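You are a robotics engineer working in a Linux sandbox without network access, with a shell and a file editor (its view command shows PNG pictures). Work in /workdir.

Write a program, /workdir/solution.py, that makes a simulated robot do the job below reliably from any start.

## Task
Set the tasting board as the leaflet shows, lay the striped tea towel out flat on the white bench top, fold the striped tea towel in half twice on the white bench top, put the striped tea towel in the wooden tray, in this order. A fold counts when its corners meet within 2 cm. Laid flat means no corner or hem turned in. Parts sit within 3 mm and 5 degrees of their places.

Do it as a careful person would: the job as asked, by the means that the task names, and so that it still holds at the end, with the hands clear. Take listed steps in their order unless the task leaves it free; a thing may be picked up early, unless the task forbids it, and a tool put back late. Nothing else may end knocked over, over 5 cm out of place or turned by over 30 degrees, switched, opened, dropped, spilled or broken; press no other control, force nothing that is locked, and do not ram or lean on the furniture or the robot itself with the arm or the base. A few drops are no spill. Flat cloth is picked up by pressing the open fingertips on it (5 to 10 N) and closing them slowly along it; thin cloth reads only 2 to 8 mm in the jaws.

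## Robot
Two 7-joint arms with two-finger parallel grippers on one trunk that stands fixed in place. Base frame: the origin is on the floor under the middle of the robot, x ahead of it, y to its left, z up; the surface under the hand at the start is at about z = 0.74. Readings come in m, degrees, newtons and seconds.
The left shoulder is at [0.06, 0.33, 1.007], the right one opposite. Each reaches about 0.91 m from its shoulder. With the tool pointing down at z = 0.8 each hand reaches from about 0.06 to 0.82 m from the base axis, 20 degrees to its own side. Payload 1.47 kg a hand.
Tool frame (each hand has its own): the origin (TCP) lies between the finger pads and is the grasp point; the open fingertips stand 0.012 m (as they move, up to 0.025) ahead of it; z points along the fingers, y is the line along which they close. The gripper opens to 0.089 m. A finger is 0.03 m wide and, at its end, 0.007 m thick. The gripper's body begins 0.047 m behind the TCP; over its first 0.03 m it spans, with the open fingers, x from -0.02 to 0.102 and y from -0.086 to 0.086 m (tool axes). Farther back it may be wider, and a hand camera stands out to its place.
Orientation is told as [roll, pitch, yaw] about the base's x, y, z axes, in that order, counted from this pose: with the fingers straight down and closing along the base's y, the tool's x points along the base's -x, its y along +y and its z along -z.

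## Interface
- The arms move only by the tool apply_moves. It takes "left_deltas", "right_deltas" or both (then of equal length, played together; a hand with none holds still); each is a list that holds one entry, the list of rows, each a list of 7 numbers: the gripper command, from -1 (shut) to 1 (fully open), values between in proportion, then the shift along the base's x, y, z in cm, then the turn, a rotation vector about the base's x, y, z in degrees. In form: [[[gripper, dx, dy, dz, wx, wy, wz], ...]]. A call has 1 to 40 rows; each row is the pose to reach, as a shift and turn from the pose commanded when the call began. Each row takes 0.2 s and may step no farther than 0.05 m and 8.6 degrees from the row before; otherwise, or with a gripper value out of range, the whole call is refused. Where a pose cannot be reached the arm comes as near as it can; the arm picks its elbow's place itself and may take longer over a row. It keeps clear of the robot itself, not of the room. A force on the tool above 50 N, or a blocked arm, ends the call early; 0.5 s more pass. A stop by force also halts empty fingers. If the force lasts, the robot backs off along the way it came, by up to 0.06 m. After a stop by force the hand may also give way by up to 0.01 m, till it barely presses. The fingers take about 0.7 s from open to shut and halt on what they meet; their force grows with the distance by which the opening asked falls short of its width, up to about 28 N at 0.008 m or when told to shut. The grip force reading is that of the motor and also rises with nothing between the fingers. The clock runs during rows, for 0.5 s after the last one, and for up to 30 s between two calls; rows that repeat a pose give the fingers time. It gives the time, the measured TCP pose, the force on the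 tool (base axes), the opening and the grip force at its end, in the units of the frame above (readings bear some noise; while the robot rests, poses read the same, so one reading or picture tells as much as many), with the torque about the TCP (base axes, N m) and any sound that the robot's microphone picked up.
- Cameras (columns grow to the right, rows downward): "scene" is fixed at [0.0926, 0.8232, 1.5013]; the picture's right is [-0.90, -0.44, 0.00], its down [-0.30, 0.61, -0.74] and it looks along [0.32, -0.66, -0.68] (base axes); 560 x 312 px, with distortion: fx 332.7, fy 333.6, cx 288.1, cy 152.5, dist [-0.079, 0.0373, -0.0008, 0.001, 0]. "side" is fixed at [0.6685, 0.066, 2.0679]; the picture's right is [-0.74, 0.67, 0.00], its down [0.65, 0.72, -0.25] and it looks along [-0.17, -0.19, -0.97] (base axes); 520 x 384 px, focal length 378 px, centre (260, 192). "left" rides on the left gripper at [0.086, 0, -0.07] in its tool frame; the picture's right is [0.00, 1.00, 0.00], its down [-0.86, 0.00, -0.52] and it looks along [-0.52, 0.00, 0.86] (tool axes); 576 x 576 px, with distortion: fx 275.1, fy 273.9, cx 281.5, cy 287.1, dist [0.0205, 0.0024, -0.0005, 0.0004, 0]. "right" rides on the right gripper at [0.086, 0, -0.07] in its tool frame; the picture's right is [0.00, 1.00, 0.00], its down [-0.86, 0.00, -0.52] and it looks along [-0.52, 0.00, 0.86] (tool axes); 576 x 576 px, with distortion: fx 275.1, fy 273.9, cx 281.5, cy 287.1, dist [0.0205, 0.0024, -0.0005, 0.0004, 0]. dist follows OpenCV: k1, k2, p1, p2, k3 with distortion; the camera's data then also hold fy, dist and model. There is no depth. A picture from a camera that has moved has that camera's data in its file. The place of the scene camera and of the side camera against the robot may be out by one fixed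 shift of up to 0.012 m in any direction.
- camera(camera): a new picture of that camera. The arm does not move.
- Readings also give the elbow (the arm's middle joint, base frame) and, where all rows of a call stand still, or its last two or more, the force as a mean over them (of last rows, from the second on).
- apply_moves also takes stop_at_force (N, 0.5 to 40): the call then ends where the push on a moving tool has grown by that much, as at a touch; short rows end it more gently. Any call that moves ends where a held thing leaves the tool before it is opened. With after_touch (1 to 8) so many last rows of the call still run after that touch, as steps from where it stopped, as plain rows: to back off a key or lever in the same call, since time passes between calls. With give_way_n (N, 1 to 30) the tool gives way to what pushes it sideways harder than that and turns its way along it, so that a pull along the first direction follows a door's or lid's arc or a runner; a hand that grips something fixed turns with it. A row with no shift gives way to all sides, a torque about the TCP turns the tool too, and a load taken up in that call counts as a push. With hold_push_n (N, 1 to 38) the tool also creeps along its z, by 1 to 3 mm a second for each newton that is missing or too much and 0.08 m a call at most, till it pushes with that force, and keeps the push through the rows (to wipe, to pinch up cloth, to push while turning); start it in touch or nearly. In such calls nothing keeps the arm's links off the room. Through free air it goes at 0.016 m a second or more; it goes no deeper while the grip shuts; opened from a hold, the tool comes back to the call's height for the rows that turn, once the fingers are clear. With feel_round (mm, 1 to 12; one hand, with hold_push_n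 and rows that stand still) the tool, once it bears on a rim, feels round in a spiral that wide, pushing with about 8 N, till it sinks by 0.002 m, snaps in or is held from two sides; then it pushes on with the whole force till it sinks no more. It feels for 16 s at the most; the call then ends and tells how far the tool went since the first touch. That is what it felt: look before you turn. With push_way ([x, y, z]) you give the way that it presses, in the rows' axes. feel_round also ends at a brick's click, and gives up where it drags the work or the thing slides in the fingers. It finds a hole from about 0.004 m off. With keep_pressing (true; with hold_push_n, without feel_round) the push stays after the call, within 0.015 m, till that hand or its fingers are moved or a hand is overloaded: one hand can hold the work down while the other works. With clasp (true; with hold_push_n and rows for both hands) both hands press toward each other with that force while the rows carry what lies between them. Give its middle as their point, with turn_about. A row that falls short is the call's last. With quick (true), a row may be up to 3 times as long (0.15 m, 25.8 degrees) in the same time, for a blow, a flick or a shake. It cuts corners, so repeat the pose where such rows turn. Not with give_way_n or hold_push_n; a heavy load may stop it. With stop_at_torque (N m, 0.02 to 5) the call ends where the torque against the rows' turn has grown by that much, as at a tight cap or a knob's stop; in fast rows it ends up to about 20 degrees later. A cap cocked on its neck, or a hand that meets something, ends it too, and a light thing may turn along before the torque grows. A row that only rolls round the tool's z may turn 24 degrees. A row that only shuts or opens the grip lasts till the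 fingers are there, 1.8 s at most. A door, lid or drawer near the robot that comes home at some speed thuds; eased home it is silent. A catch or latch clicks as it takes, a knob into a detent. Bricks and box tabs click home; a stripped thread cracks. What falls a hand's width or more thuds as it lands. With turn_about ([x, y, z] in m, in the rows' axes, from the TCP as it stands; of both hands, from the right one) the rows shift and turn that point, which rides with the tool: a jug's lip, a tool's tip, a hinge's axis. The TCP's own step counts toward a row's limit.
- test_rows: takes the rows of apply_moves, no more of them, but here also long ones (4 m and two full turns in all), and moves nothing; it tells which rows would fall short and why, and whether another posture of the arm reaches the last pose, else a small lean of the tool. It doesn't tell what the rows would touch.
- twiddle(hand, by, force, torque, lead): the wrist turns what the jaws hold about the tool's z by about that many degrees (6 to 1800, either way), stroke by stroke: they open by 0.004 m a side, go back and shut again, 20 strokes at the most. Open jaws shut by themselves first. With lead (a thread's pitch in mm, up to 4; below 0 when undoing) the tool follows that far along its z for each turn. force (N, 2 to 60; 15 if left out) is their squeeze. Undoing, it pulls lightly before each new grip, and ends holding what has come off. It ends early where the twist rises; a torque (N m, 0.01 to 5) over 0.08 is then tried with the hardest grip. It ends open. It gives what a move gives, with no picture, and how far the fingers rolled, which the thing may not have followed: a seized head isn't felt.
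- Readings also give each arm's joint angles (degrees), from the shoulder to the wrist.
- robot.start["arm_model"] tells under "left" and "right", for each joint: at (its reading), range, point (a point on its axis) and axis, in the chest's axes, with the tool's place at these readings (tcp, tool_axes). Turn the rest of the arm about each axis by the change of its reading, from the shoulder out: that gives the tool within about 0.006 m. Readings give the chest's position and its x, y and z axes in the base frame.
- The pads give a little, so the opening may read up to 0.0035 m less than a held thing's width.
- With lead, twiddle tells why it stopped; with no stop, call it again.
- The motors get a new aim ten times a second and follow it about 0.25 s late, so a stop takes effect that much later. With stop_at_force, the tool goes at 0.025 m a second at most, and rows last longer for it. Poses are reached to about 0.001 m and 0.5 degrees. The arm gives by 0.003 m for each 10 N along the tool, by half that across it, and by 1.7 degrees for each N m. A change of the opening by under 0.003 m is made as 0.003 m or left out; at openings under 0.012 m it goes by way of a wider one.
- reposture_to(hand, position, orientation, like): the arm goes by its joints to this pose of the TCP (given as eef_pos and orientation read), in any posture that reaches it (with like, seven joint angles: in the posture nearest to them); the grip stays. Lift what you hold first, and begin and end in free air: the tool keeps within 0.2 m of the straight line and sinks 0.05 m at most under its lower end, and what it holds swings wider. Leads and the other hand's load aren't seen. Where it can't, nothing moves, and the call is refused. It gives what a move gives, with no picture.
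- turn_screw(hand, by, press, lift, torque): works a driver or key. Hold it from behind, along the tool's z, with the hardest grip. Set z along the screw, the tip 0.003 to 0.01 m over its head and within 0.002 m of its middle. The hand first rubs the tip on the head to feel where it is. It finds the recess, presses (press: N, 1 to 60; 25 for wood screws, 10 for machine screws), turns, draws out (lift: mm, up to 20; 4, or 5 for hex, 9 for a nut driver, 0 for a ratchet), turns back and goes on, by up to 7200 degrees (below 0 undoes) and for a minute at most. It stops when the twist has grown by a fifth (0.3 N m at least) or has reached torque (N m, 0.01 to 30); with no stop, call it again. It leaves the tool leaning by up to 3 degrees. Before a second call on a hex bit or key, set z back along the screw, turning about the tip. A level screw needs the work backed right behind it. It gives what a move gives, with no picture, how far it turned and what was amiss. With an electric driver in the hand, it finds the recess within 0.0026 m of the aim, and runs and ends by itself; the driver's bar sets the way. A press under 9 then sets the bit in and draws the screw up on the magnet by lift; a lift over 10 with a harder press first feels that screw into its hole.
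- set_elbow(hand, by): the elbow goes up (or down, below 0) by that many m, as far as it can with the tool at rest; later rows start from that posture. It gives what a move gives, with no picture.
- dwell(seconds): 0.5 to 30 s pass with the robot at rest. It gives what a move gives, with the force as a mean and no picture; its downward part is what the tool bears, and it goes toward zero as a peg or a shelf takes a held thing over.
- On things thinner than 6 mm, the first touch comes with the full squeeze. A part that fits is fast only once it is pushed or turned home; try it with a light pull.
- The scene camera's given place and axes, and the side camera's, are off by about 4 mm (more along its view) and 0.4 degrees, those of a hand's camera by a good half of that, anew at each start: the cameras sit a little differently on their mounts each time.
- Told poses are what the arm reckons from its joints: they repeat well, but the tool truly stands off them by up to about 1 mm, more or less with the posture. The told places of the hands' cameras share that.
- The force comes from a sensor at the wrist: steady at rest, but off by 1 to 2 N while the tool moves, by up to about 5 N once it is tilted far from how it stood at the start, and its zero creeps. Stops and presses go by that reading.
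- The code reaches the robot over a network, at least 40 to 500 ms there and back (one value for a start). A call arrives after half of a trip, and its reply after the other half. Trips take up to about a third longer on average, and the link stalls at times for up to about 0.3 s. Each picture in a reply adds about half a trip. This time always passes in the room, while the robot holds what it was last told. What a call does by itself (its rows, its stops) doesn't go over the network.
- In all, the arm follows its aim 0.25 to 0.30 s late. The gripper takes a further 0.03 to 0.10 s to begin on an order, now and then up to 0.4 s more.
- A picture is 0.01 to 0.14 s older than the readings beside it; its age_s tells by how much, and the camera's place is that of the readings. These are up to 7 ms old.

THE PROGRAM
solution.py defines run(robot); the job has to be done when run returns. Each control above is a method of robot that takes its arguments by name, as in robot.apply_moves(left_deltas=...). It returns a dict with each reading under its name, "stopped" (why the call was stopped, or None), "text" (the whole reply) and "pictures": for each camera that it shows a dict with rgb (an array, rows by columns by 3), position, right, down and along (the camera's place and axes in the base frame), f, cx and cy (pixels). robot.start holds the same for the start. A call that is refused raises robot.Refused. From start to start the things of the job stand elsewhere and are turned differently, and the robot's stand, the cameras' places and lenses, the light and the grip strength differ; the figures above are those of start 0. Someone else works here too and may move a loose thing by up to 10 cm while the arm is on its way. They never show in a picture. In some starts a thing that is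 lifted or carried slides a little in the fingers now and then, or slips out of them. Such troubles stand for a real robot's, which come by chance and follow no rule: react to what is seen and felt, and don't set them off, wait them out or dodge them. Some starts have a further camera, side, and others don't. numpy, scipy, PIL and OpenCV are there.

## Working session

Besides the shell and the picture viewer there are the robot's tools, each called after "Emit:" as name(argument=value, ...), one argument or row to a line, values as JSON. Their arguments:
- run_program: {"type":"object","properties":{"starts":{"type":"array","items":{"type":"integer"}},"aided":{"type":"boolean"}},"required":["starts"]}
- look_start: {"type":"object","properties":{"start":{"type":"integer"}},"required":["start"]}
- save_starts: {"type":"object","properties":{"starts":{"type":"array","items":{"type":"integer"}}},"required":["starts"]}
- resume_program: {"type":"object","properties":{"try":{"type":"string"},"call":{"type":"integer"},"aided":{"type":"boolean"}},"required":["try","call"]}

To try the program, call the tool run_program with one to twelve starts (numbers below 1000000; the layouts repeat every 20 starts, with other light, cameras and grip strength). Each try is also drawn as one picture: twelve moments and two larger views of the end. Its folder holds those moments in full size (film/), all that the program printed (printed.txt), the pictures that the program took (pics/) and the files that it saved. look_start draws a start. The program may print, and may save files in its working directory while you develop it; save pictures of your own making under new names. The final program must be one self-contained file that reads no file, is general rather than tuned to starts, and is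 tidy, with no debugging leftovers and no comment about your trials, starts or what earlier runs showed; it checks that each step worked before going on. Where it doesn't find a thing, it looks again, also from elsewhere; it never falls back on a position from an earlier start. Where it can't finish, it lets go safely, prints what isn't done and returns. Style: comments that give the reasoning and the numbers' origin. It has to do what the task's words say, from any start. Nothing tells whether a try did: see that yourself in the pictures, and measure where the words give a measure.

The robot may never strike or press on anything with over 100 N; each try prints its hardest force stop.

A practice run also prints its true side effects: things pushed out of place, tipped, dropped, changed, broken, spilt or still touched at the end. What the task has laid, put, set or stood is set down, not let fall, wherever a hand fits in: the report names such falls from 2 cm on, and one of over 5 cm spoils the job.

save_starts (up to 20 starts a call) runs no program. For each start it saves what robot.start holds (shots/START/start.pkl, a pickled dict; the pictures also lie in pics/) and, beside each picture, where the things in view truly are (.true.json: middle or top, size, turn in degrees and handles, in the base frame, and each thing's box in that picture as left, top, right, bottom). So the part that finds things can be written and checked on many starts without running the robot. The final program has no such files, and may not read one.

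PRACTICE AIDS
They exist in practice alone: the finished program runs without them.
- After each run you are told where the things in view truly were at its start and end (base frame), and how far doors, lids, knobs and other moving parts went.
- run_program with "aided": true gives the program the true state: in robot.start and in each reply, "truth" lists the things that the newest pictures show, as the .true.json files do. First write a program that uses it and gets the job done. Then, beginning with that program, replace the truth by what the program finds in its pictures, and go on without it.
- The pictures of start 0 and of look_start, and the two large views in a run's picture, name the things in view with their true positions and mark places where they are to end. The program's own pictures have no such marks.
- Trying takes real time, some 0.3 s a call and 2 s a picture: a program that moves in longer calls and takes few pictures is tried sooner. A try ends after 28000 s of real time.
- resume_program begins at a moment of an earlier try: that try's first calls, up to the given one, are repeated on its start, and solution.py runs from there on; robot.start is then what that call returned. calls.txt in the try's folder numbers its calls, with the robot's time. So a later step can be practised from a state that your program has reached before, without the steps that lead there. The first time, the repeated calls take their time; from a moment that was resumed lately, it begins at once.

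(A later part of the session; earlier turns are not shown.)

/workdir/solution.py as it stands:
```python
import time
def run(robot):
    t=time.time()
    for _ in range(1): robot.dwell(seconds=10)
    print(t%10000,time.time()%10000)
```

```bash
cd /workdir && ls && wc -l src/* && cat mk.sh && ls dev
```

```text
__pycache__
dev
mk.sh
pics
runs
shots
solution.py
src
start0
v
  274 src/10_motion.py
  131 src/20_camera.py
  216 src/30_room.py
  106 src/35_bench.py
  331 src/40_board.py
  137 src/50_towel_see.py
  224 src/60_cloth.py
  327 src/70_towel.py
  142 src/80_fold.py
 1888 total
#!/bin/bash
cd /workdir; cat src/[1-8]*.py dev/dbg.py "$@" > solution.py; python3 -m py_compile solution.py
_bench.py
_p.py
b1.py
b2.py
base0.py
bb.sh
bl.sh
dbg.py
draw.py
f1.py
f2.py
fa.py
kin.py
lay.py
ld.py
lg.sh
mock.py
mont.py
ov.py
pin.py
r1.py
r10.py
r11.py
r12.py
r13.py
r14.py
r15.py
r2.py
r3.py
r4.py
r5.py
r6.py
r7.py
r8.py
r9.py
rc.py
rs.py
rs.sh
src_026
src_031
src_032
src_049
src_056
src_058
src_059
src_061
src_062
src_063
src_064
src_065
src_066
src_067
src_071
src_073
t2.py
t3.py
t4.py
t5.py
t6.py
t_diag.py
t_diag2.py
t_edge.py
t_f.py
t_m.py
t_moved.py
t_q.py
t_room.py
t_sep.py
t_sw.py
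t_tips.py
t_tray.py
t_trk.py
t_turn.py
tl.sh
ts.sh
vw.py
x1.py
x2.py
x3.py
x4.py
x5.py
x6.py
x7.py
x8.py
x_common.py
xc.py
zc.py
zl.py
```

```bash
cd /workdir && cat src/60_cloth.py
```

```text
# ---------------------------------------------------------------------------- holding cloth

TOUCH_Z = 0.7665      # the TCP's height with nearly shut fingertips on a layer of cloth
HANG_Z = 1.18         # the towel's length hangs free from here
HOLDING = 0.0013      # empty jaws read less, a doubled layer 0.002 or more
PINCH_GAP = 0.048     # a narrower strip is too stiff to buckle up between the fingers
OTHER = {"left": "right", "right": "left"}
PARKED = {"left": Pose((0.33, 0.55), 1.02, 200), "right": Pose((0.36, -0.6), 1.02, 160)}
PARKED_JOINTS = [-40, -15, 0, 125, 0, 72, 0]   # the elbow straight above the line of the arm


class Line:
    """Two hands on a line, with their fingers closing across it.

    The heading points from the right hand to the left; flips: each hand's yaw against it.
    """

    def __init__(self, middle, heading, span, flips):
        self.middle, self.heading, self.span, self.flips = np.array(middle), heading, span, flips

    @classmethod
    def through(cls, poses, flips):
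        left, right = poses["left"].xy, poses["right"].xy
        return cls((left + right) / 2, wrap(heading(left - right) - 90.0) + 90.0, dist(left, right), flips)

    def but(self, **changes):
        return Line(**{**vars(self), **changes})

    def holding(self, z, lean=(0.0, 0.0)):
        """Shut hands with this lean, and as little more as reach and the room between them call for."""
        way = direction(self.heading)
        for splay in range(0, 31, 5):
            poses = {}
            for hand, side in zip(HANDS, (1, -1)):
                xy = self.middle + side * self.span / 2 * way
                apart = splay * unit(0.7 * unit(xy - SHOULDER[hand]) - side * way)
                yaw = within_turn(hand, xy, self.heading + self.flips[hand])
                poses[hand] = in_reach(hand, Pose(xy, z, yaw, lean + apart, 0.0))
            if room_between(*poses.values()) > 0.012:
                break
        return poses


def within_turn(hand, xy, yaw):
    """The nearest yaw that keeps the last joint (175 degrees each way) off its stops."""
    return np.clip(yaw, mid_yaw(hand, xy) - 162, mid_yaw(hand, xy) + 162)


class Pin:
    """The inner fingertip holds cloth down at a spot, this much higher than the outer one."""

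    def __init__(self, spot, inward, yaw, higher, pitch=(0.0, 0.0)):
        self.spot, self.inward, self.yaw, self.higher = spot, inward, yaw, higher
        self.pitch = np.array(pitch)

    def pose(self, gap):
        roll, tip = np.arcsin(self.higher / (max(gap, 0.01) + 0.007)), fingertip(gap)
        xy = self.spot - (tip * np.sin(roll) + gap / 2 * np.cos(roll)) * self.inward
        z = BENCH_Z + self.higher + tip * np.cos(roll) - gap / 2 * np.sin(roll)
        return Pose(xy - tip * np.radians(self.pitch), z + 0.0002 * np.linalg.norm(self.pitch), self.yaw,
                    np.degrees(roll) * self.inward + self.pitch, gap)


def moved(pose, start, end):
    """The pose, changed as from start to end."""
    return Pose(*(p + b - a for p, a, b in zip(pose._fields(), start._fields(), end._fields()))).but(gap=end.gap)


class ClothHands:
    """Pinching, lifting and laying cloth."""

    def __init__(self, bench):
        self.bench, self.arms = bench, bench.arms

    @property
    def holders(self):
        return [h for h in HANDS if self.arms.pose[h].gap == 0.0 and self.arms.gap(h) >= HOLDING]

    def pinch_choices(self, hand, spot, yaws, gap=PINCH_GAP):
        """The poses that can pinch a spot, each with its cost; the best yaws come first.

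        The hand may pitch, but not roll: that would lift one finger off the cloth.
        """
        choices = []
        for rank, yaw in enumerate(yaws):
            for pitch in (0, 7, -7, 14, -14, 21, -21, 28, -28):
                pose = Pose(spot, TOUCH_Z + 0.0002 * abs(pitch), wind(hand, spot, yaw), pitch * direction(yaw), gap)
                if (pose.yaw == within_turn(hand, spot, pose.yaw) and spot[0] > self.bench.edge + 0.012
                        and NEAREST < stretch(hand, pose) < FARTHEST + 0.012
                        and self.bench.clearance(hand_points(pose)) > 0.003):
                    choices.append((abs(pitch) + 4 * rank, pose))
        return sorted(choices, key=lambda c: c[0])

    def plan(self, choices):
        """The cheapest poses that leave room between the hands; None if there are none."""
        both = [choices.get(h, [(0.0, self.arms.pose[h])])[:30] for h in HANDS]
        for _, left, right in sorted(((a + b, l, r) for a, l in both[0] for b, r in both[1]),
                                     key=lambda plan: plan[0]):
            if room_between(left, right) > 0.015:
                return {h: p for h, p in zip(HANDS, (left, right)) if h in choices}
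        return None

    def approach(self, poses):
        """Each hand turns to its yaw while it is still well apart from the other one."""
        goals = {**self.arms.pose, **poses}
        for hand in sorted(poses, reverse=True):
            away = 0.06 * unit(goals[hand].xy - goals[OTHER[hand]].xy)
            self.bench.travel({hand: poses[hand].but(xy=poses[hand].xy + away, z=0.9)})
        if not self.arms.move({h: [p.but(z=0.85), p.but(z=p.z + 0.012)] for h, p in poses.items()},
                              step=0.025, rest=1):
            raise Failed("a hand did not get to the cloth")

    def pinch(self, poses):
        self.approach(poses)
        self.gather(poses)

    def gather(self, poses, push=7, lag=0):
        """Presses the open fingertips on the cloth and shuts them slowly along it."""
        for _ in range(3):
            # The fingers are only told a row at a time if the rows differ in place, too.
            closing = [1, 1, 1, 1, 0.85, 0.7, 0.55, 0.4, 0.25, 0, 0, 0]
            shares = {"left": [1] * lag + closing, "right": closing + [0] * lag}
            self.arms.play({h: [self.arms.pose[h].but(gap=poses[h].gap * share,
                                                      xy=self.arms.pose[h].xy + (0.0002 * (k % 2) * (k > 3), 0))
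                                for k, share in enumerate(shares[h])] for h in poses}, hold_push_n=push)
            log('pinched',*[self.arms.gap(h) for h in poses])
            poses = {h: p.but(gap=p.gap + 0.008) for h, p in poses.items() if h not in self.holders}
            if not poses:
                return
            self.arms.move({h: p.but(z=p.z + 0.012, gap=0.0) for h, p in poses.items()})
            self.arms.grip({h: p.gap for h, p in poses.items()})
        raise Failed("the cloth could not be pinched")

    def unpinch(self, gaps):
        """Opens the fingers along the cloth, which draws their pleats flat again."""
        self.arms.play({h: [self.arms.pose[h].but(gap=gap * share, xy=self.arms.pose[h].xy + (0.0002 * (k % 2), 0))
                            for k, share in enumerate((0.25, 0.4, 0.55, 0.7, 0.85, 1, 1.1, 1.1))]
                        for h, gap in gaps.items()}, hold_push_n=6)

    def press(self, hand, pin, gaps, push):
        """Sets the pin down. Gives the rows that keep it there while the jaws go through these gaps."""
        first = pin.pose(gaps[0])
        self.approach({hand: first.but(z=first.z - 0.004)})
        self.arms.play({hand: [self.arms.pose[hand]] * 10}, hold_push_n=push)
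        path = [moved(self.arms.pose[hand], first, pin.pose(gap)) for gap in gaps]
        # The arm follows a row later than the fingers do.
        return [pose.but(gap=gap) for pose, gap in zip(path + path[-1:], [gaps[0], *gaps])]

    def scoop(self, hand, pin, gap):
        """One fingertip holds a pile down, while the other pushes its edge up into the jaws.

        A pinch from above takes the lower layers only by chance; this takes them all.
        """
        arms, push = self.arms, 16
        rows = self.press(hand, pin, np.linspace(gap, 0.008, int(gap / 0.0045)), push)
        rows += [rows[-1].but(xy=rows[-1].xy + 0.002 * pin.inward, gap=0.0)] * 2
        for _ in range(4):
            if arms.play({hand: rows}, hold_push_n=push):
                break
            # As the cloth buckles, the robot may take it for lost and stop.
            log('stop',arms.gap(hand))
            rows = rows[-max(2, sum(p.gap < arms.gap(hand) for p in rows)):]
            rows = [arms.pose[hand].but(z=rows[0].z - 0.001, gap=max(arms.gap(hand) - 0.0005, 0.0))] * 3 + rows
        log('scooped',arms.gap(hand))

    def wipe(self, hand, pin, gap):
        """One fingertip holds the cloth down, while the other sweeps out just over it."""
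        rows = self.press(hand, pin, np.linspace(0.014, gap, 17), 8)
        self.arms.play({hand: [p.but(xy=p.xy + (0.0002 * (k % 2), 0)) for k, p in enumerate(rows)]}, hold_push_n=8)
        self.arms.move(self.raised([hand], 0.05), step=0.02)

    def follow(self, stations, step=0.03, rest=0, **options):
        """Takes the holding hands through these poses, and checks that they still have the cloth."""
        self.arms.move({h: [s[h] for s in stations] for h in stations[0]}, step, 7.0, rest, **options)
        if any(self.arms.gap(h) < HOLDING for h in stations[0]):
            log('SLIPPED',*[self.arms.gap(h) for h in stations[0]])
            raise Failed("the cloth slipped from the fingers")
        if not options and any(dist(self.arms.pose[h].pos, p.pos) > 0.05 for h, p in stations[-1].items()):
            raise Failed("an arm was held up")

    def clear(self, poses):
        """These poses, each raised till the hand could open there without touching anything."""
        poses = dict(poses)
        for hand in poses:
            while self.bench.clearance(hand_points(poses[hand].but(gap=0.045))) < 0.006:
                poses[hand] = poses[hand].but(z=poses[hand].z + 0.005)
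        return poses

    def raised(self, hands, by):
        return {h: in_reach(h, self.arms.pose[h].but(z=self.arms.pose[h].z + by)) for h in hands}

    def release(self, hands, gap=0.045):
        self.arms.grip({h: gap for h in hands})
        self.arms.move(self.raised(hands, 0.04), step=0.02)

    def sliding_pose(self, hand, spots, shift):
        """Fingertips on the first of these spots from which they can go on freely; or None."""
        for xy in spots:
            ends = [in_reach(hand, Pose(at, TOUCH_Z, mid_yaw(hand, xy), gap=0.03)) for at in (xy, xy + shift)]
            pose = max(ends, key=lambda p: np.linalg.norm(p.lean))
            lowest = hand_points(pose)[:, 2].min()
            pose = pose.but(xy=xy - 0.02 * pose.axes[:2, 2], z=pose.z + BENCH_Z - lowest - 0.004)
            if all(self.bench.clearance(hand_points(pose) + (*(t * shift), 0.0)) > 0.008 for t in (0, 0.5, 1)):
                return pose
        return None

    def slide(self, poses, shifts):
        """Presses the fingertips on flat cloth and draws it along the bench."""
        self.approach(poses)
        self.arms.play({h: [self.arms.pose[h].but(xy=self.arms.pose[h].xy + t * shifts[h])
                            for t in (0, 0, 0, *np.linspace(0, 1, 10), 1)] for h in poses}, hold_push_n=4)
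        self.arms.move(self.raised(poses, 0.04), step=0.02)

    def park(self, hand):
        """Takes an empty hand out of the other one's way and view."""
        pose = self.arms.pose[hand]
        if dist(pose.xy, PARKED[hand].xy) > 0.01:
            away = 0.07 * unit(pose.xy - self.arms.pose[OTHER[hand]].xy)
            self.bench.travel({hand: pose.but(xy=pose.xy + away, z=max(pose.z, 0.95))})
            self.bench.travel({hand: PARKED[hand]})
        if self.arms.elbow_is_out(hand):
            self.arms.repose(hand, PARKED_JOINTS)
```

```bash
cd /workdir && cat src/80_fold.py
```

```text
# ---------------------------------------------------------------------------- folding the towel

ONCE_FOLDED, TWICE_FOLDED = np.array([0.197, 0.293]), np.array([0.143, 0.197])   # as their blue measures
# A fold is drawn along the bench as it is lowered, so that its free ends trail. These are the
# hands' distances from the end and their heights; the ends at first only brush the ground.
FIRST_TRACK = ((0.24, 0.2), (0.18, 0.155), (0.048, 0.035), (0.013, 0.006), (0.0, 0.006))
SECOND_TRACK = ((0.26, 0.14), (0.245, 0.124), (0.17, 0.114), (0.14, 0.098), (0.048, 0.03), (0.013, 0.006), (0.0, 0.006))
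TRAY_TRACK = ((0.21, 0.155), (0.19, 0.12), (0.11, 0.11), (0.095, 0.085), (0.04, 0.035), (0.012, 0.013), (0.0, 0.013))
# Where a pile bends up into the jaws, its bottom layer has the longest way and ends up short.
# Fingers that point back by this many degrees take nearly half of that bend out.
ROLL = 40.0
STRIP = 0.04   # of the folded towel, that the jaws take to carry it


class TowelFolder:
    """Each fold is made by pinching both ends of the crease and lifting: the halves fall together."""

    def __init__(self, spreader):
        self.spreader, self.bench = spreader, spreader.bench
        self.arms, self.hands = spreader.arms, spreader.hands

    def calibrate(self, middle):
        """Sees the flat towel from three sides; that tells how the right camera sits."""
        self.arms.mount["right"] = np.zeros(6)
        views = [self.spreader.see("right", middle, z, yaw) for yaw, z in ((180, 1.08), (270, 1.13), (90, 1.13))]
        if not all(v.found and v.is_spread for v in views):
            raise Failed("the towel no longer lies flat")
        self.arms.mount["right"], corners = fit_mount([(v.plan.pic, v.quadrangle()) for v in views], BENCH_Z + 0.002)
        log('mount',self.arms.mount['right']); dcorners(self,corners)
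        return corners

    def square_up(self, corners):
        """Hanging by one diagonal leaves the weave askew; a pull on the other one rights it."""
        for _ in range(3):
            short, long = sorted((corners[0::2], corners[1::2]), key=lambda ends: dist(*ends))
            lack = dist(*long) - dist(*short)
            log('LOOK lack',lack,tsum(self.spreader))
            if lack < 0.007:
                break
            ends = dict(zip(HANDS, sorted(short, key=lambda c: -c[1])))
            out = {h: unit(ends[h] - ends[OTHER[h]]) for h in HANDS}
            shifts = {h: lack / 2 * out[h] for h in HANDS}
            insets = np.arange(0.045, 0.15, 0.015)
            poses = {h: self.hands.sliding_pose(h, ends[h] - np.outer(insets, out[h]), shifts[h]) for h in HANDS}
            if not all(poses.values()) or room_between(*poses.values()) < 0.015:
                break
            self.hands.slide(poses, shifts)
            corners = self.spreader.look().quadrangle()
        return corners

    def plan_line(self, line, gap):
        way = direction(line.heading)
        spots = dict(zip(HANDS, (line.middle + line.span / 2 * way, line.middle - line.span / 2 * way)))
        poses = self.hands.plan({h: self.hands.pinch_choices(h, xy, [line.heading + line.flips[h]], gap)
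                                 for h, xy in spots.items()})
        if not poses:
            raise Failed("the towel's middle is out of reach")
        return poses

    def free_track(self, line, way, track, size, lean=(0.0, 0.0)):
        """The poses that lay a fold of this size behind the line, clear of what stands about."""
        options = []
        for shift in 0.012 * np.array([(x, y) for x in (-1, 0, 1) for y in range(-3, 2)]):
            end = line.middle + shift
            stations = [line.but(middle=end - back * way).holding(TOUCH_Z + up, lean) for back, up in track]
            cloth = Block(end - size[0] / 2 * way, BENCH_Z, size, heading(way)).corners
            points = [hand_points(p) for s in stations for p in s.values()]
            points += [(*xy, BENCH_Z) for xy in np.linspace(cloth, np.roll(cloth, 1, 0), 20).reshape(-1, 2)]
            room = min(self.bench.clearance(np.vstack(points)), cloth[:, 0].min() - self.bench.edge, 0.01)
            options.append((room - 0.1 * np.linalg.norm(shift), stations))
        log('track',max(o[0] for o in options),np.argmax([o[0] for o in options]))
        return max(options, key=lambda o: o[0])[1]

    def lay_crease(self, stations, way, by):
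        """Takes the held crease through these poses, and lets it go so that it falls this way."""
        self.hands.follow(stations[:1], step=0.025)
        self.arms.settle(stations[0])
        rel=frame(self,None,-way,left_of(way)); rel('hanging'); log(*[self.arms.gap(h) for h in stations[0]])
        self.hands.follow(stations[1:], step=0.017, rest=1)
        self.arms.grip({h: 0.02 for h in stations[0]})
        ahead = {h: p.but(xy=p.xy + by * way, gap=0.02) for h, p in stations[-1].items()}
        self.arms.move({h: [in_reach(h, p.but(z=p.z + up)) for up in (0.02, 0.07)] for h, p in ahead.items()}, step=0.015)
        rel('off')

    def fold_first(self, corners):
        """Lays the short hems together, and leaves the towel turned so that both hands can fold it again."""
        near_right, far_right, far_left, near_left = corners
        left, right = (near_left + far_left) / 2, (near_right + far_right) / 2
        line = Line((left + right) / 2, heading(left - right), dist(left, right) - 2 * FROM_ACROSS, dict.fromkeys(HANDS, 0.0))
        self.hands.pinch(self.plan_line(line, 0.05))
        self.hands.follow([line.holding(0.82), line.holding(0.985)], step=0.025, rest=1)
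        way, origin = direction(240.0), self.spreader.origin
        end = origin + (max(0.19, 0.485 - origin[0]), max(0.19, -0.25 - origin[1])) + 0.085 * way
        self.lay_crease(self.free_track(line.but(middle=end, heading=150.0), way, FIRST_TRACK, ONCE_FOLDED), way, 0.025)

    def fold_second(self, view):
        """Lays the long edges together. Gives the way in which the new crease lies."""
        plan = Plan(view.plan.pic, BENCH_Z + 0.006, view.centre, 0.25)
        shape = TowelView(plan).rectangle()
        out = shape.axes[0] * np.sign(shape.axes[0, 1])
        across, half = left_of(out), shape.size[0] / 2
        rel=frame(self,shape.xy+half*out,-across,out); rel('before')
        # A stripe's edge runs along the very middle, and there alone both layers crease as one.
        spine, hem = (stripe_edge(plan, shape.xy + along * out, across) for along in (0.019 - half, half - 0.021))
        line = Line((spine + hem) / 2, heading(hem - spine), dist(spine, hem), {"left": 180.0, "right": 0.0})
        poses = {h: p.but(z=p.z + 0.002) for h, p in self.plan_line(line, 0.052).items()}
        self.hands.approach({h: p.but(z=p.z + 0.035) for h, p in poses.items()})
        for tries_left in (2, 1, 0):
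            poses = {h: p.but(xy=stripe_edge(Plan(self.arms.picture(h), plan.z, p.xy, 0.03), p.xy, across))
                     for h, p in poses.items()}
            log('own',*[round(-1e3*(p.xy-shape.xy)@across,1) for p in poses.values()])
            self.arms.move({h: p.but(z=p.z + 0.008) for h, p in poses.items()}, step=0.012, rest=1)
            # Closing first at the old crease, where the layers are joined, keeps them together.
            self.hands.gather(poses, push=8, lag=2); rel('shut'); big(self.arms,'3%d'%tries_left); big(self.arms,'3%d'%tries_left,'right')
            # A clean pleat of two layers reads 3.5 to 5.5 mm; a thicker one loses the lower layer.
            if not tries_left or all(self.arms.gap(h) < 0.0068 for h in HANDS):
                break
            self.hands.unpinch({h: p.gap for h, p in poses.items()})
            self.arms.move({h: p.but(z=p.z + 0.045) for h, p in poses.items()}, step=0.015, rest=2); rel('again')
        self.hands.follow([line.holding(0.82), line.holding(0.935)], step=0.025, rest=1)
        way, origin = direction(150.0), self.spreader.origin
        end = origin + (max(0.127, 0.44 - origin[0]), 0.226)
        self.lay_crease(self.free_track(line.but(middle=end, heading=60.0), way, SECOND_TRACK, TWICE_FOLDED, -ROLL * way), way, 0.03)
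        return way

    def carry(self, shape, way):
        """Takes the folded towel by its crease, which lies this way, and draws it into the tray."""
        out = shape.axes[0] * np.sign(shape.axes[0] @ way)
        # A white stripe may hide the crease's edge, so the spot is measured from the free edge.
        free = TOWEL_WIDTH / 2 + 0.002 - STRIP
        spot = shape.xy + (free - shape.size[0] / 2) * out
        yaw = wind("right", spot, heading(out) + 90.0)
        self.hands.scoop("right", Pin(spot, -out, yaw, 0.0045), STRIP + 0.012)
        self.hands.follow([{"right": in_reach("right", Pose(spot - back * out, TOUCH_Z + up, yaw, gap=0.0))}
                           for back, up in ((0.005, 0.03), (0.04, 0.09), (0.06, free + 0.05))], step=0.02, rest=1)
        tray = self.bench.tray
        along = tray.axes[0] * np.sign(tray.axes[0, 1])
        yaw += wrap(heading(along) - heading(out))
        self.lay_crease([{"right": in_reach("right", Pose(tray.xy + (0.065 - back) * along, TOUCH_Z + up, yaw, -ROLL * along, 0.0))}
                         for back, up in TRAY_TRACK], along, 0.04)
```

```bash
cd /workdir && cat src/10_motion.py
```

```text
from collections import namedtuple

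import numpy as np
import cv2
from scipy.optimize import least_squares
from scipy.spatial.transform import Rotation

HANDS = ("left", "right")
SHOULDER = {"left": np.array([0.06, 0.33]), "right": np.array([0.06, -0.33])}
TOOL_DOWN = np.diag([-1.0, 1.0, -1.0])   # tool axes (columns) at orientation 0, 0, 0
FULL_GAP = 0.089
NEAREST, FARTHEST = 0.14, 0.618          # stretch() with the elbow well inside its limits
AROUND = np.array([(np.cos(a), np.sin(a)) for a in np.radians(range(0, 360, 5))])


class Failed(Exception):
    """A step that could not be done, even after its retries."""


def unit(v):
    v = np.asarray(v, float)
    return v / max(np.linalg.norm(v), 1e-9)


def heading(v):
    return np.degrees(np.arctan2(v[1], v[0]))


def direction(degrees):
    return np.array([np.cos(np.radians(degrees)), np.sin(np.radians(degrees))])


def left_of(v):
    return np.array([-v[1], v[0]])


def wrap(degrees):
    return (degrees + 180.0) % 360.0 - 180.0


def dist(a, b):
    return float(np.linalg.norm(np.asarray(a, float) - b))


class Pose:
    """A hand's place, yaw, lean and opening.

    The yaw is not wrapped, so that it also says which way round the wrist turns. The lean is
    a level vector: the way in which the fingertips swing out of the vertical, in degrees.
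    """

    def __init__(self, xy, z, yaw, lean=(0.0, 0.0), gap=FULL_GAP):
        self.xy = np.array(xy[:2], float)
        self.z, self.yaw, self.gap = float(z), float(yaw), float(gap)
        self.lean = np.array(lean, float)

    def but(self, **changes):
        fields = dict(xy=self.xy, z=self.z, yaw=self.yaw, lean=self.lean, gap=self.gap)
        return Pose(**{**fields, **changes})

    def toward(self, other, t):
        return Pose(*(a + t * (b - a) for a, b in zip(self._fields(), other._fields())))

    def _fields(self):
        return self.xy, self.z, self.yaw, self.lean, self.gap

    @property
    def pos(self):
        return np.array([*self.xy, self.z])

    @property
    def rot(self):
        tilt = Rotation.from_rotvec([self.lean[1], -self.lean[0], 0.0], degrees=True)
        return tilt * Rotation.from_euler("z", self.yaw, degrees=True)

    @property
    def axes(self):
        return self.rot.as_matrix() @ TOOL_DOWN


def mid_yaw(hand, xy):
    """The yaw at which the last joint is mid-range: the camera side faces away from the shoulder."""
    return 180.0 + heading(np.asarray(xy[:2]) - SHOULDER[hand])


def wind(hand, xy, yaw):
    """The same yaw, wound so that the last joint has it within its range."""
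    return mid_yaw(hand, xy) + wrap(yaw - mid_yaw(hand, xy))


def hand_balls(hand, pose):
    """Balls (x, y, z, radius) that cover a hand, its wrist and the near part of its forearm."""
    jaw = pose.gap / 2
    # In tool axes, from the gripper's data and from side views of one hand by the other.
    balls = [(0.093, 0, -0.085, 0.022), (0.06, 0, -0.11, 0.014),      # camera and stalk
             (-0.04, 0, -0.105, 0.026),                               # box on the back
             (0, 0, -0.18, 0.045), (0, 0, -0.25, 0.055)]              # wrist
    for side in (1, -1):
        balls += [(0, side * (jaw + 0.005), 0.003, 0.018), (0, side * (jaw + 0.012), -0.035, 0.02),
                  (0, side * (jaw + 0.027), -0.07, 0.018),            # finger and knuckle
                  (0, side * 0.028, -0.076, 0.03), (0, side * 0.018, -0.13, 0.04)]   # body
    balls = np.array(balls)
    balls[:, :3] = pose.pos + balls[:, :3] @ pose.axes.T
    # The forearm comes from the shoulder's side and passes the wrist on its right.
    back = np.append(unit(SHOULDER[hand] - balls[4, :2]), 0.0)
    right, up = np.append(left_of(back), 0.0), np.array([0.0, 0.0, 1.0])
    arm = [balls[4, :3] + b * back + r * right + u * up
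           for b, r, u in ((0.076, 0, 0), (0.076, 0.05, 0), (0.16, 0.04, 0.04), (0.24, 0, 0.07))]
    return np.vstack([balls, np.column_stack([arm, np.full(len(arm), 0.052)])])


def room_between(left, right):
    """The narrowest gap between the two hands at these poses."""
    a, b = hand_balls("left", left), hand_balls("right", right)
    return (np.linalg.norm(a[:, None, :3] - b[:, :3], axis=2) - a[:, None, 3] - b[:, 3]).min()


def stretch(hand, pose):
    """How far the wrist's bend is from the shoulder; 0.645 m at most for a straight arm."""
    wrist = pose.pos - 0.247 * pose.axes[:, 2]
    return np.linalg.norm(wrist - np.append(SHOULDER[hand], 1.007)) - 0.076


def hand_points(pose):
    """Points on those parts of a hand that come nearest to things on the bench."""
    jaw, tip = pose.gap / 2, fingertip(pose.gap)
    finger = ((0.0, tip), (0.007, tip), (0.012, 0.0), (0.02, -0.02), (0.03, -0.035), (0.042, -0.047))
    points = [(x, side * (jaw + out), z) for out, z in finger
              for x in (-0.015, 0.0, 0.015) for side in (1, -1)]
    points += [(x, y, -0.06) for x in (-0.03, 0.03, 0.06, 0.085, 0.11) for y in (-0.025, 0.0, 0.025)]
    points += [(x, y, z) for x, y in 0.065 * AROUND[::6] for z in (-0.085, -0.2)]
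    return pose.pos + np.array(points) @ pose.axes.T


def fingertip(gap):
    """How far the fingertips stand ahead of the TCP: 12 mm when open, 25 mm when near shut."""
    return np.interp(gap, (0.03, 0.05, 0.07, FULL_GAP), (0.025, 0.024, 0.02, 0.012))


def in_reach(hand, pose, way=None):
    """The pose, leaned as little as will bring its wrist within the arm's range."""
    outward = unit(pose.xy - SHOULDER[hand])
    way = outward if way is None else np.asarray(way, float)
    if stretch(hand, pose) < NEAREST:
        way = -outward
    for degrees in range(0, 71, 2):
        leaned = pose.but(lean=pose.lean + degrees * way)
        if NEAREST <= stretch(hand, leaned) <= FARTHEST:
            break
    return leaned


class Arms:
    """Absolute moves on top of the robot's relative rows."""

    def __init__(self, robot):
        self.robot = robot
        self.reply = robot.start
        self.mount = {h: np.zeros(6) for h in HANDS}
        self.pose = {h: self.measured(h) for h in HANDS}

    def measured(self, hand):
        pos = self.reply[hand + "_eef_pos"]
        rot = Rotation.from_euler("xyz", self.reply[hand + "_orientation"], degrees=True)
        fingers = rot.apply([0.0, 0.0, -1.0])
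        lean = unit(fingers[:2]) * np.degrees(np.arccos(np.clip(-fingers[2], -1, 1)))
        yaw = (Pose(pos, 0, 0, lean).rot.inv() * rot).as_euler("xyz", degrees=True)[2]
        # The last joint's reading tells the winding; the two arms count it in mirrored senses.
        joint = self.reply[hand + "_joint angles"][6] * (1 if hand == "left" else -1)
        near = mid_yaw(hand, pos) + joint
        return Pose(pos, pos[2], near + wrap(yaw - near), lean, self.gap(hand))

    def gap(self, hand):
        return self.reply[hand + "_finger_gap"]

    def force(self, hand):
        return np.array(self.reply.get(hand + "_mean force") or self.reply[hand + "_force"])

    def _rows(self, paths):
        args = {}
        for hand, path in paths.items():
            start, rows, last = self.pose[hand], [], np.zeros(3)
            for pose in path:
                turn = (pose.rot * start.rot.inv()).as_rotvec(degrees=True)
                other = turn - 360.0 * unit(turn)   # the same turn, told the long way round
                last = turn if dist(turn, last) <= dist(other, last) else other
                grip = np.clip(2 * pose.gap / FULL_GAP - 1, -1, 1)
                rows.append([float(v) for v in (grip, *(100 * (pose.pos - start.pos)), *last)])
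            args[hand + "_deltas"] = [rows]
        return args

    def play(self, paths, **options):
        """Plays one pose a row for each hand. True if every hand got to its last pose."""
        count = len(next(iter(paths.values())))
        for first in range(0, count, 40):
            part = {h: p[first:first + 40] for h, p in paths.items()}
            self.reply = self.robot.apply_moves(**self._rows(part), **options)
            arrived = self.reply["stopped"] is None
            for hand, path in part.items():
                want, got = path[-1], self.measured(hand)
                # The hand trails its aim by up to 3 mm as a call ends; more means that the
                # robot has dropped the aim, and its rows then count from where the hand is.
                off = (dist(want.pos, got.pos) > 0.005
                       or (want.rot * got.rot.inv()).magnitude() > np.radians(3))
                if off or self.reply["stopped"] or "hold_push_n" in options:
                    want = got.but(gap=want.gap)
                self.pose[hand] = want
                arrived = arrived and not off
            if not arrived:
                return False
        return True

    def trace(self, ways, step=0.04, turn=8.0, rest=0):
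        """Rows through each hand's waypoints, the hands in step, easing in and out."""
        ways = {h: [self.pose[h]] + (w if isinstance(w, list) else [w]) for h, w in ways.items()}
        legs = len(next(iter(ways.values()))) - 1
        cost = [max(max(dist(w[i].pos, w[i + 1].pos) / step,
                        (abs(w[i].yaw - w[i + 1].yaw) + dist(w[i].lean, w[i + 1].lean)) / turn,
                        1e-3) for w in ways.values()) for i in range(legs)]
        marks = np.concatenate([[0.0], np.cumsum(cost)])
        count = int(np.ceil(marks[-1])) + (1 if marks[-1] > 0.5 else 0)
        speed = np.ones(count)
        speed[[0, -1]] = 0.5
        stations = np.interp(np.cumsum(speed) / speed.sum() * marks[-1], marks, range(legs + 1))
        paths = {}
        for hand, w in ways.items():
            legs_at = np.minimum(stations.astype(int), legs - 1)
            path = [w[i].toward(w[i + 1], s - i).but(gap=w[i + 1].gap)
                    for i, s in zip(legs_at, stations)]
            paths[hand] = path + [path[-1]] * rest
        return paths

    def move(self, ways, step=0.045, turn=8.0, rest=0, **options):
        """Follows the waypoints, unless that would bring the two hands together."""
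        paths = self.trace(ways, step, turn, rest)
        count = len(next(iter(paths.values())))
        poses = {h: paths.get(h, [self.pose[h]] * count) for h in HANDS}
        room = min(map(room_between, poses["left"], poses["right"]))
        if room < min(-0.005, room_between(self.pose["left"], self.pose["right"]) - 0.002):
            raise Failed("the hands would meet")
        return self.play(paths, **options)

    def settle(self, poses):
        """Brings hands in free air to within 0.3 mm of these poses' heights.

        After a press, the robot's aim lies a few millimetres beyond the pose that it told.
        """
        for _ in range(3):
            self.move(poses, rest=2)
            self.pose.update({h: self.pose[h].but(z=self.measured(h).z) for h in poses})
            if all(abs(self.pose[h].z - p.z) < 0.0003 for h, p in poses.items()):
                break

    def grip(self, gaps):
        """Moves the fingers alone; such a row lasts till they are there."""
        self.play({h: [self.pose[h].but(gap=gap)] * 2 for h, gap in gaps.items()})

    def elbow_is_out(self, hand):
        """With the elbow swung far out, the first joint meets its stop on inward reaches."""
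        return abs(self.reply[hand + "_joint angles"][2]) > 40

    def repose(self, hand, joints):
        """Keeps the hand's pose, in the posture nearest to these joint angles."""
        try:
            self.reply = self.robot.reposture_to(hand=hand, position=self.reply[hand + "_eef_pos"],
                                                 orientation=self.reply[hand + "_orientation"], like=joints)
        except self.robot.Refused:
            return   # nothing has moved, and the present posture mostly serves too
        self.pose[hand] = self.measured(hand)

    def picture(self, hand):
        pic = self.robot.camera(camera=hand)["pictures"][hand]
        pic = {**pic, **{k: np.array(pic[k], float) for k in ("position", "right", "down", "along")}}
        return {**remounted(pic, self.mount[hand]), "gap": self.gap(hand)}
```

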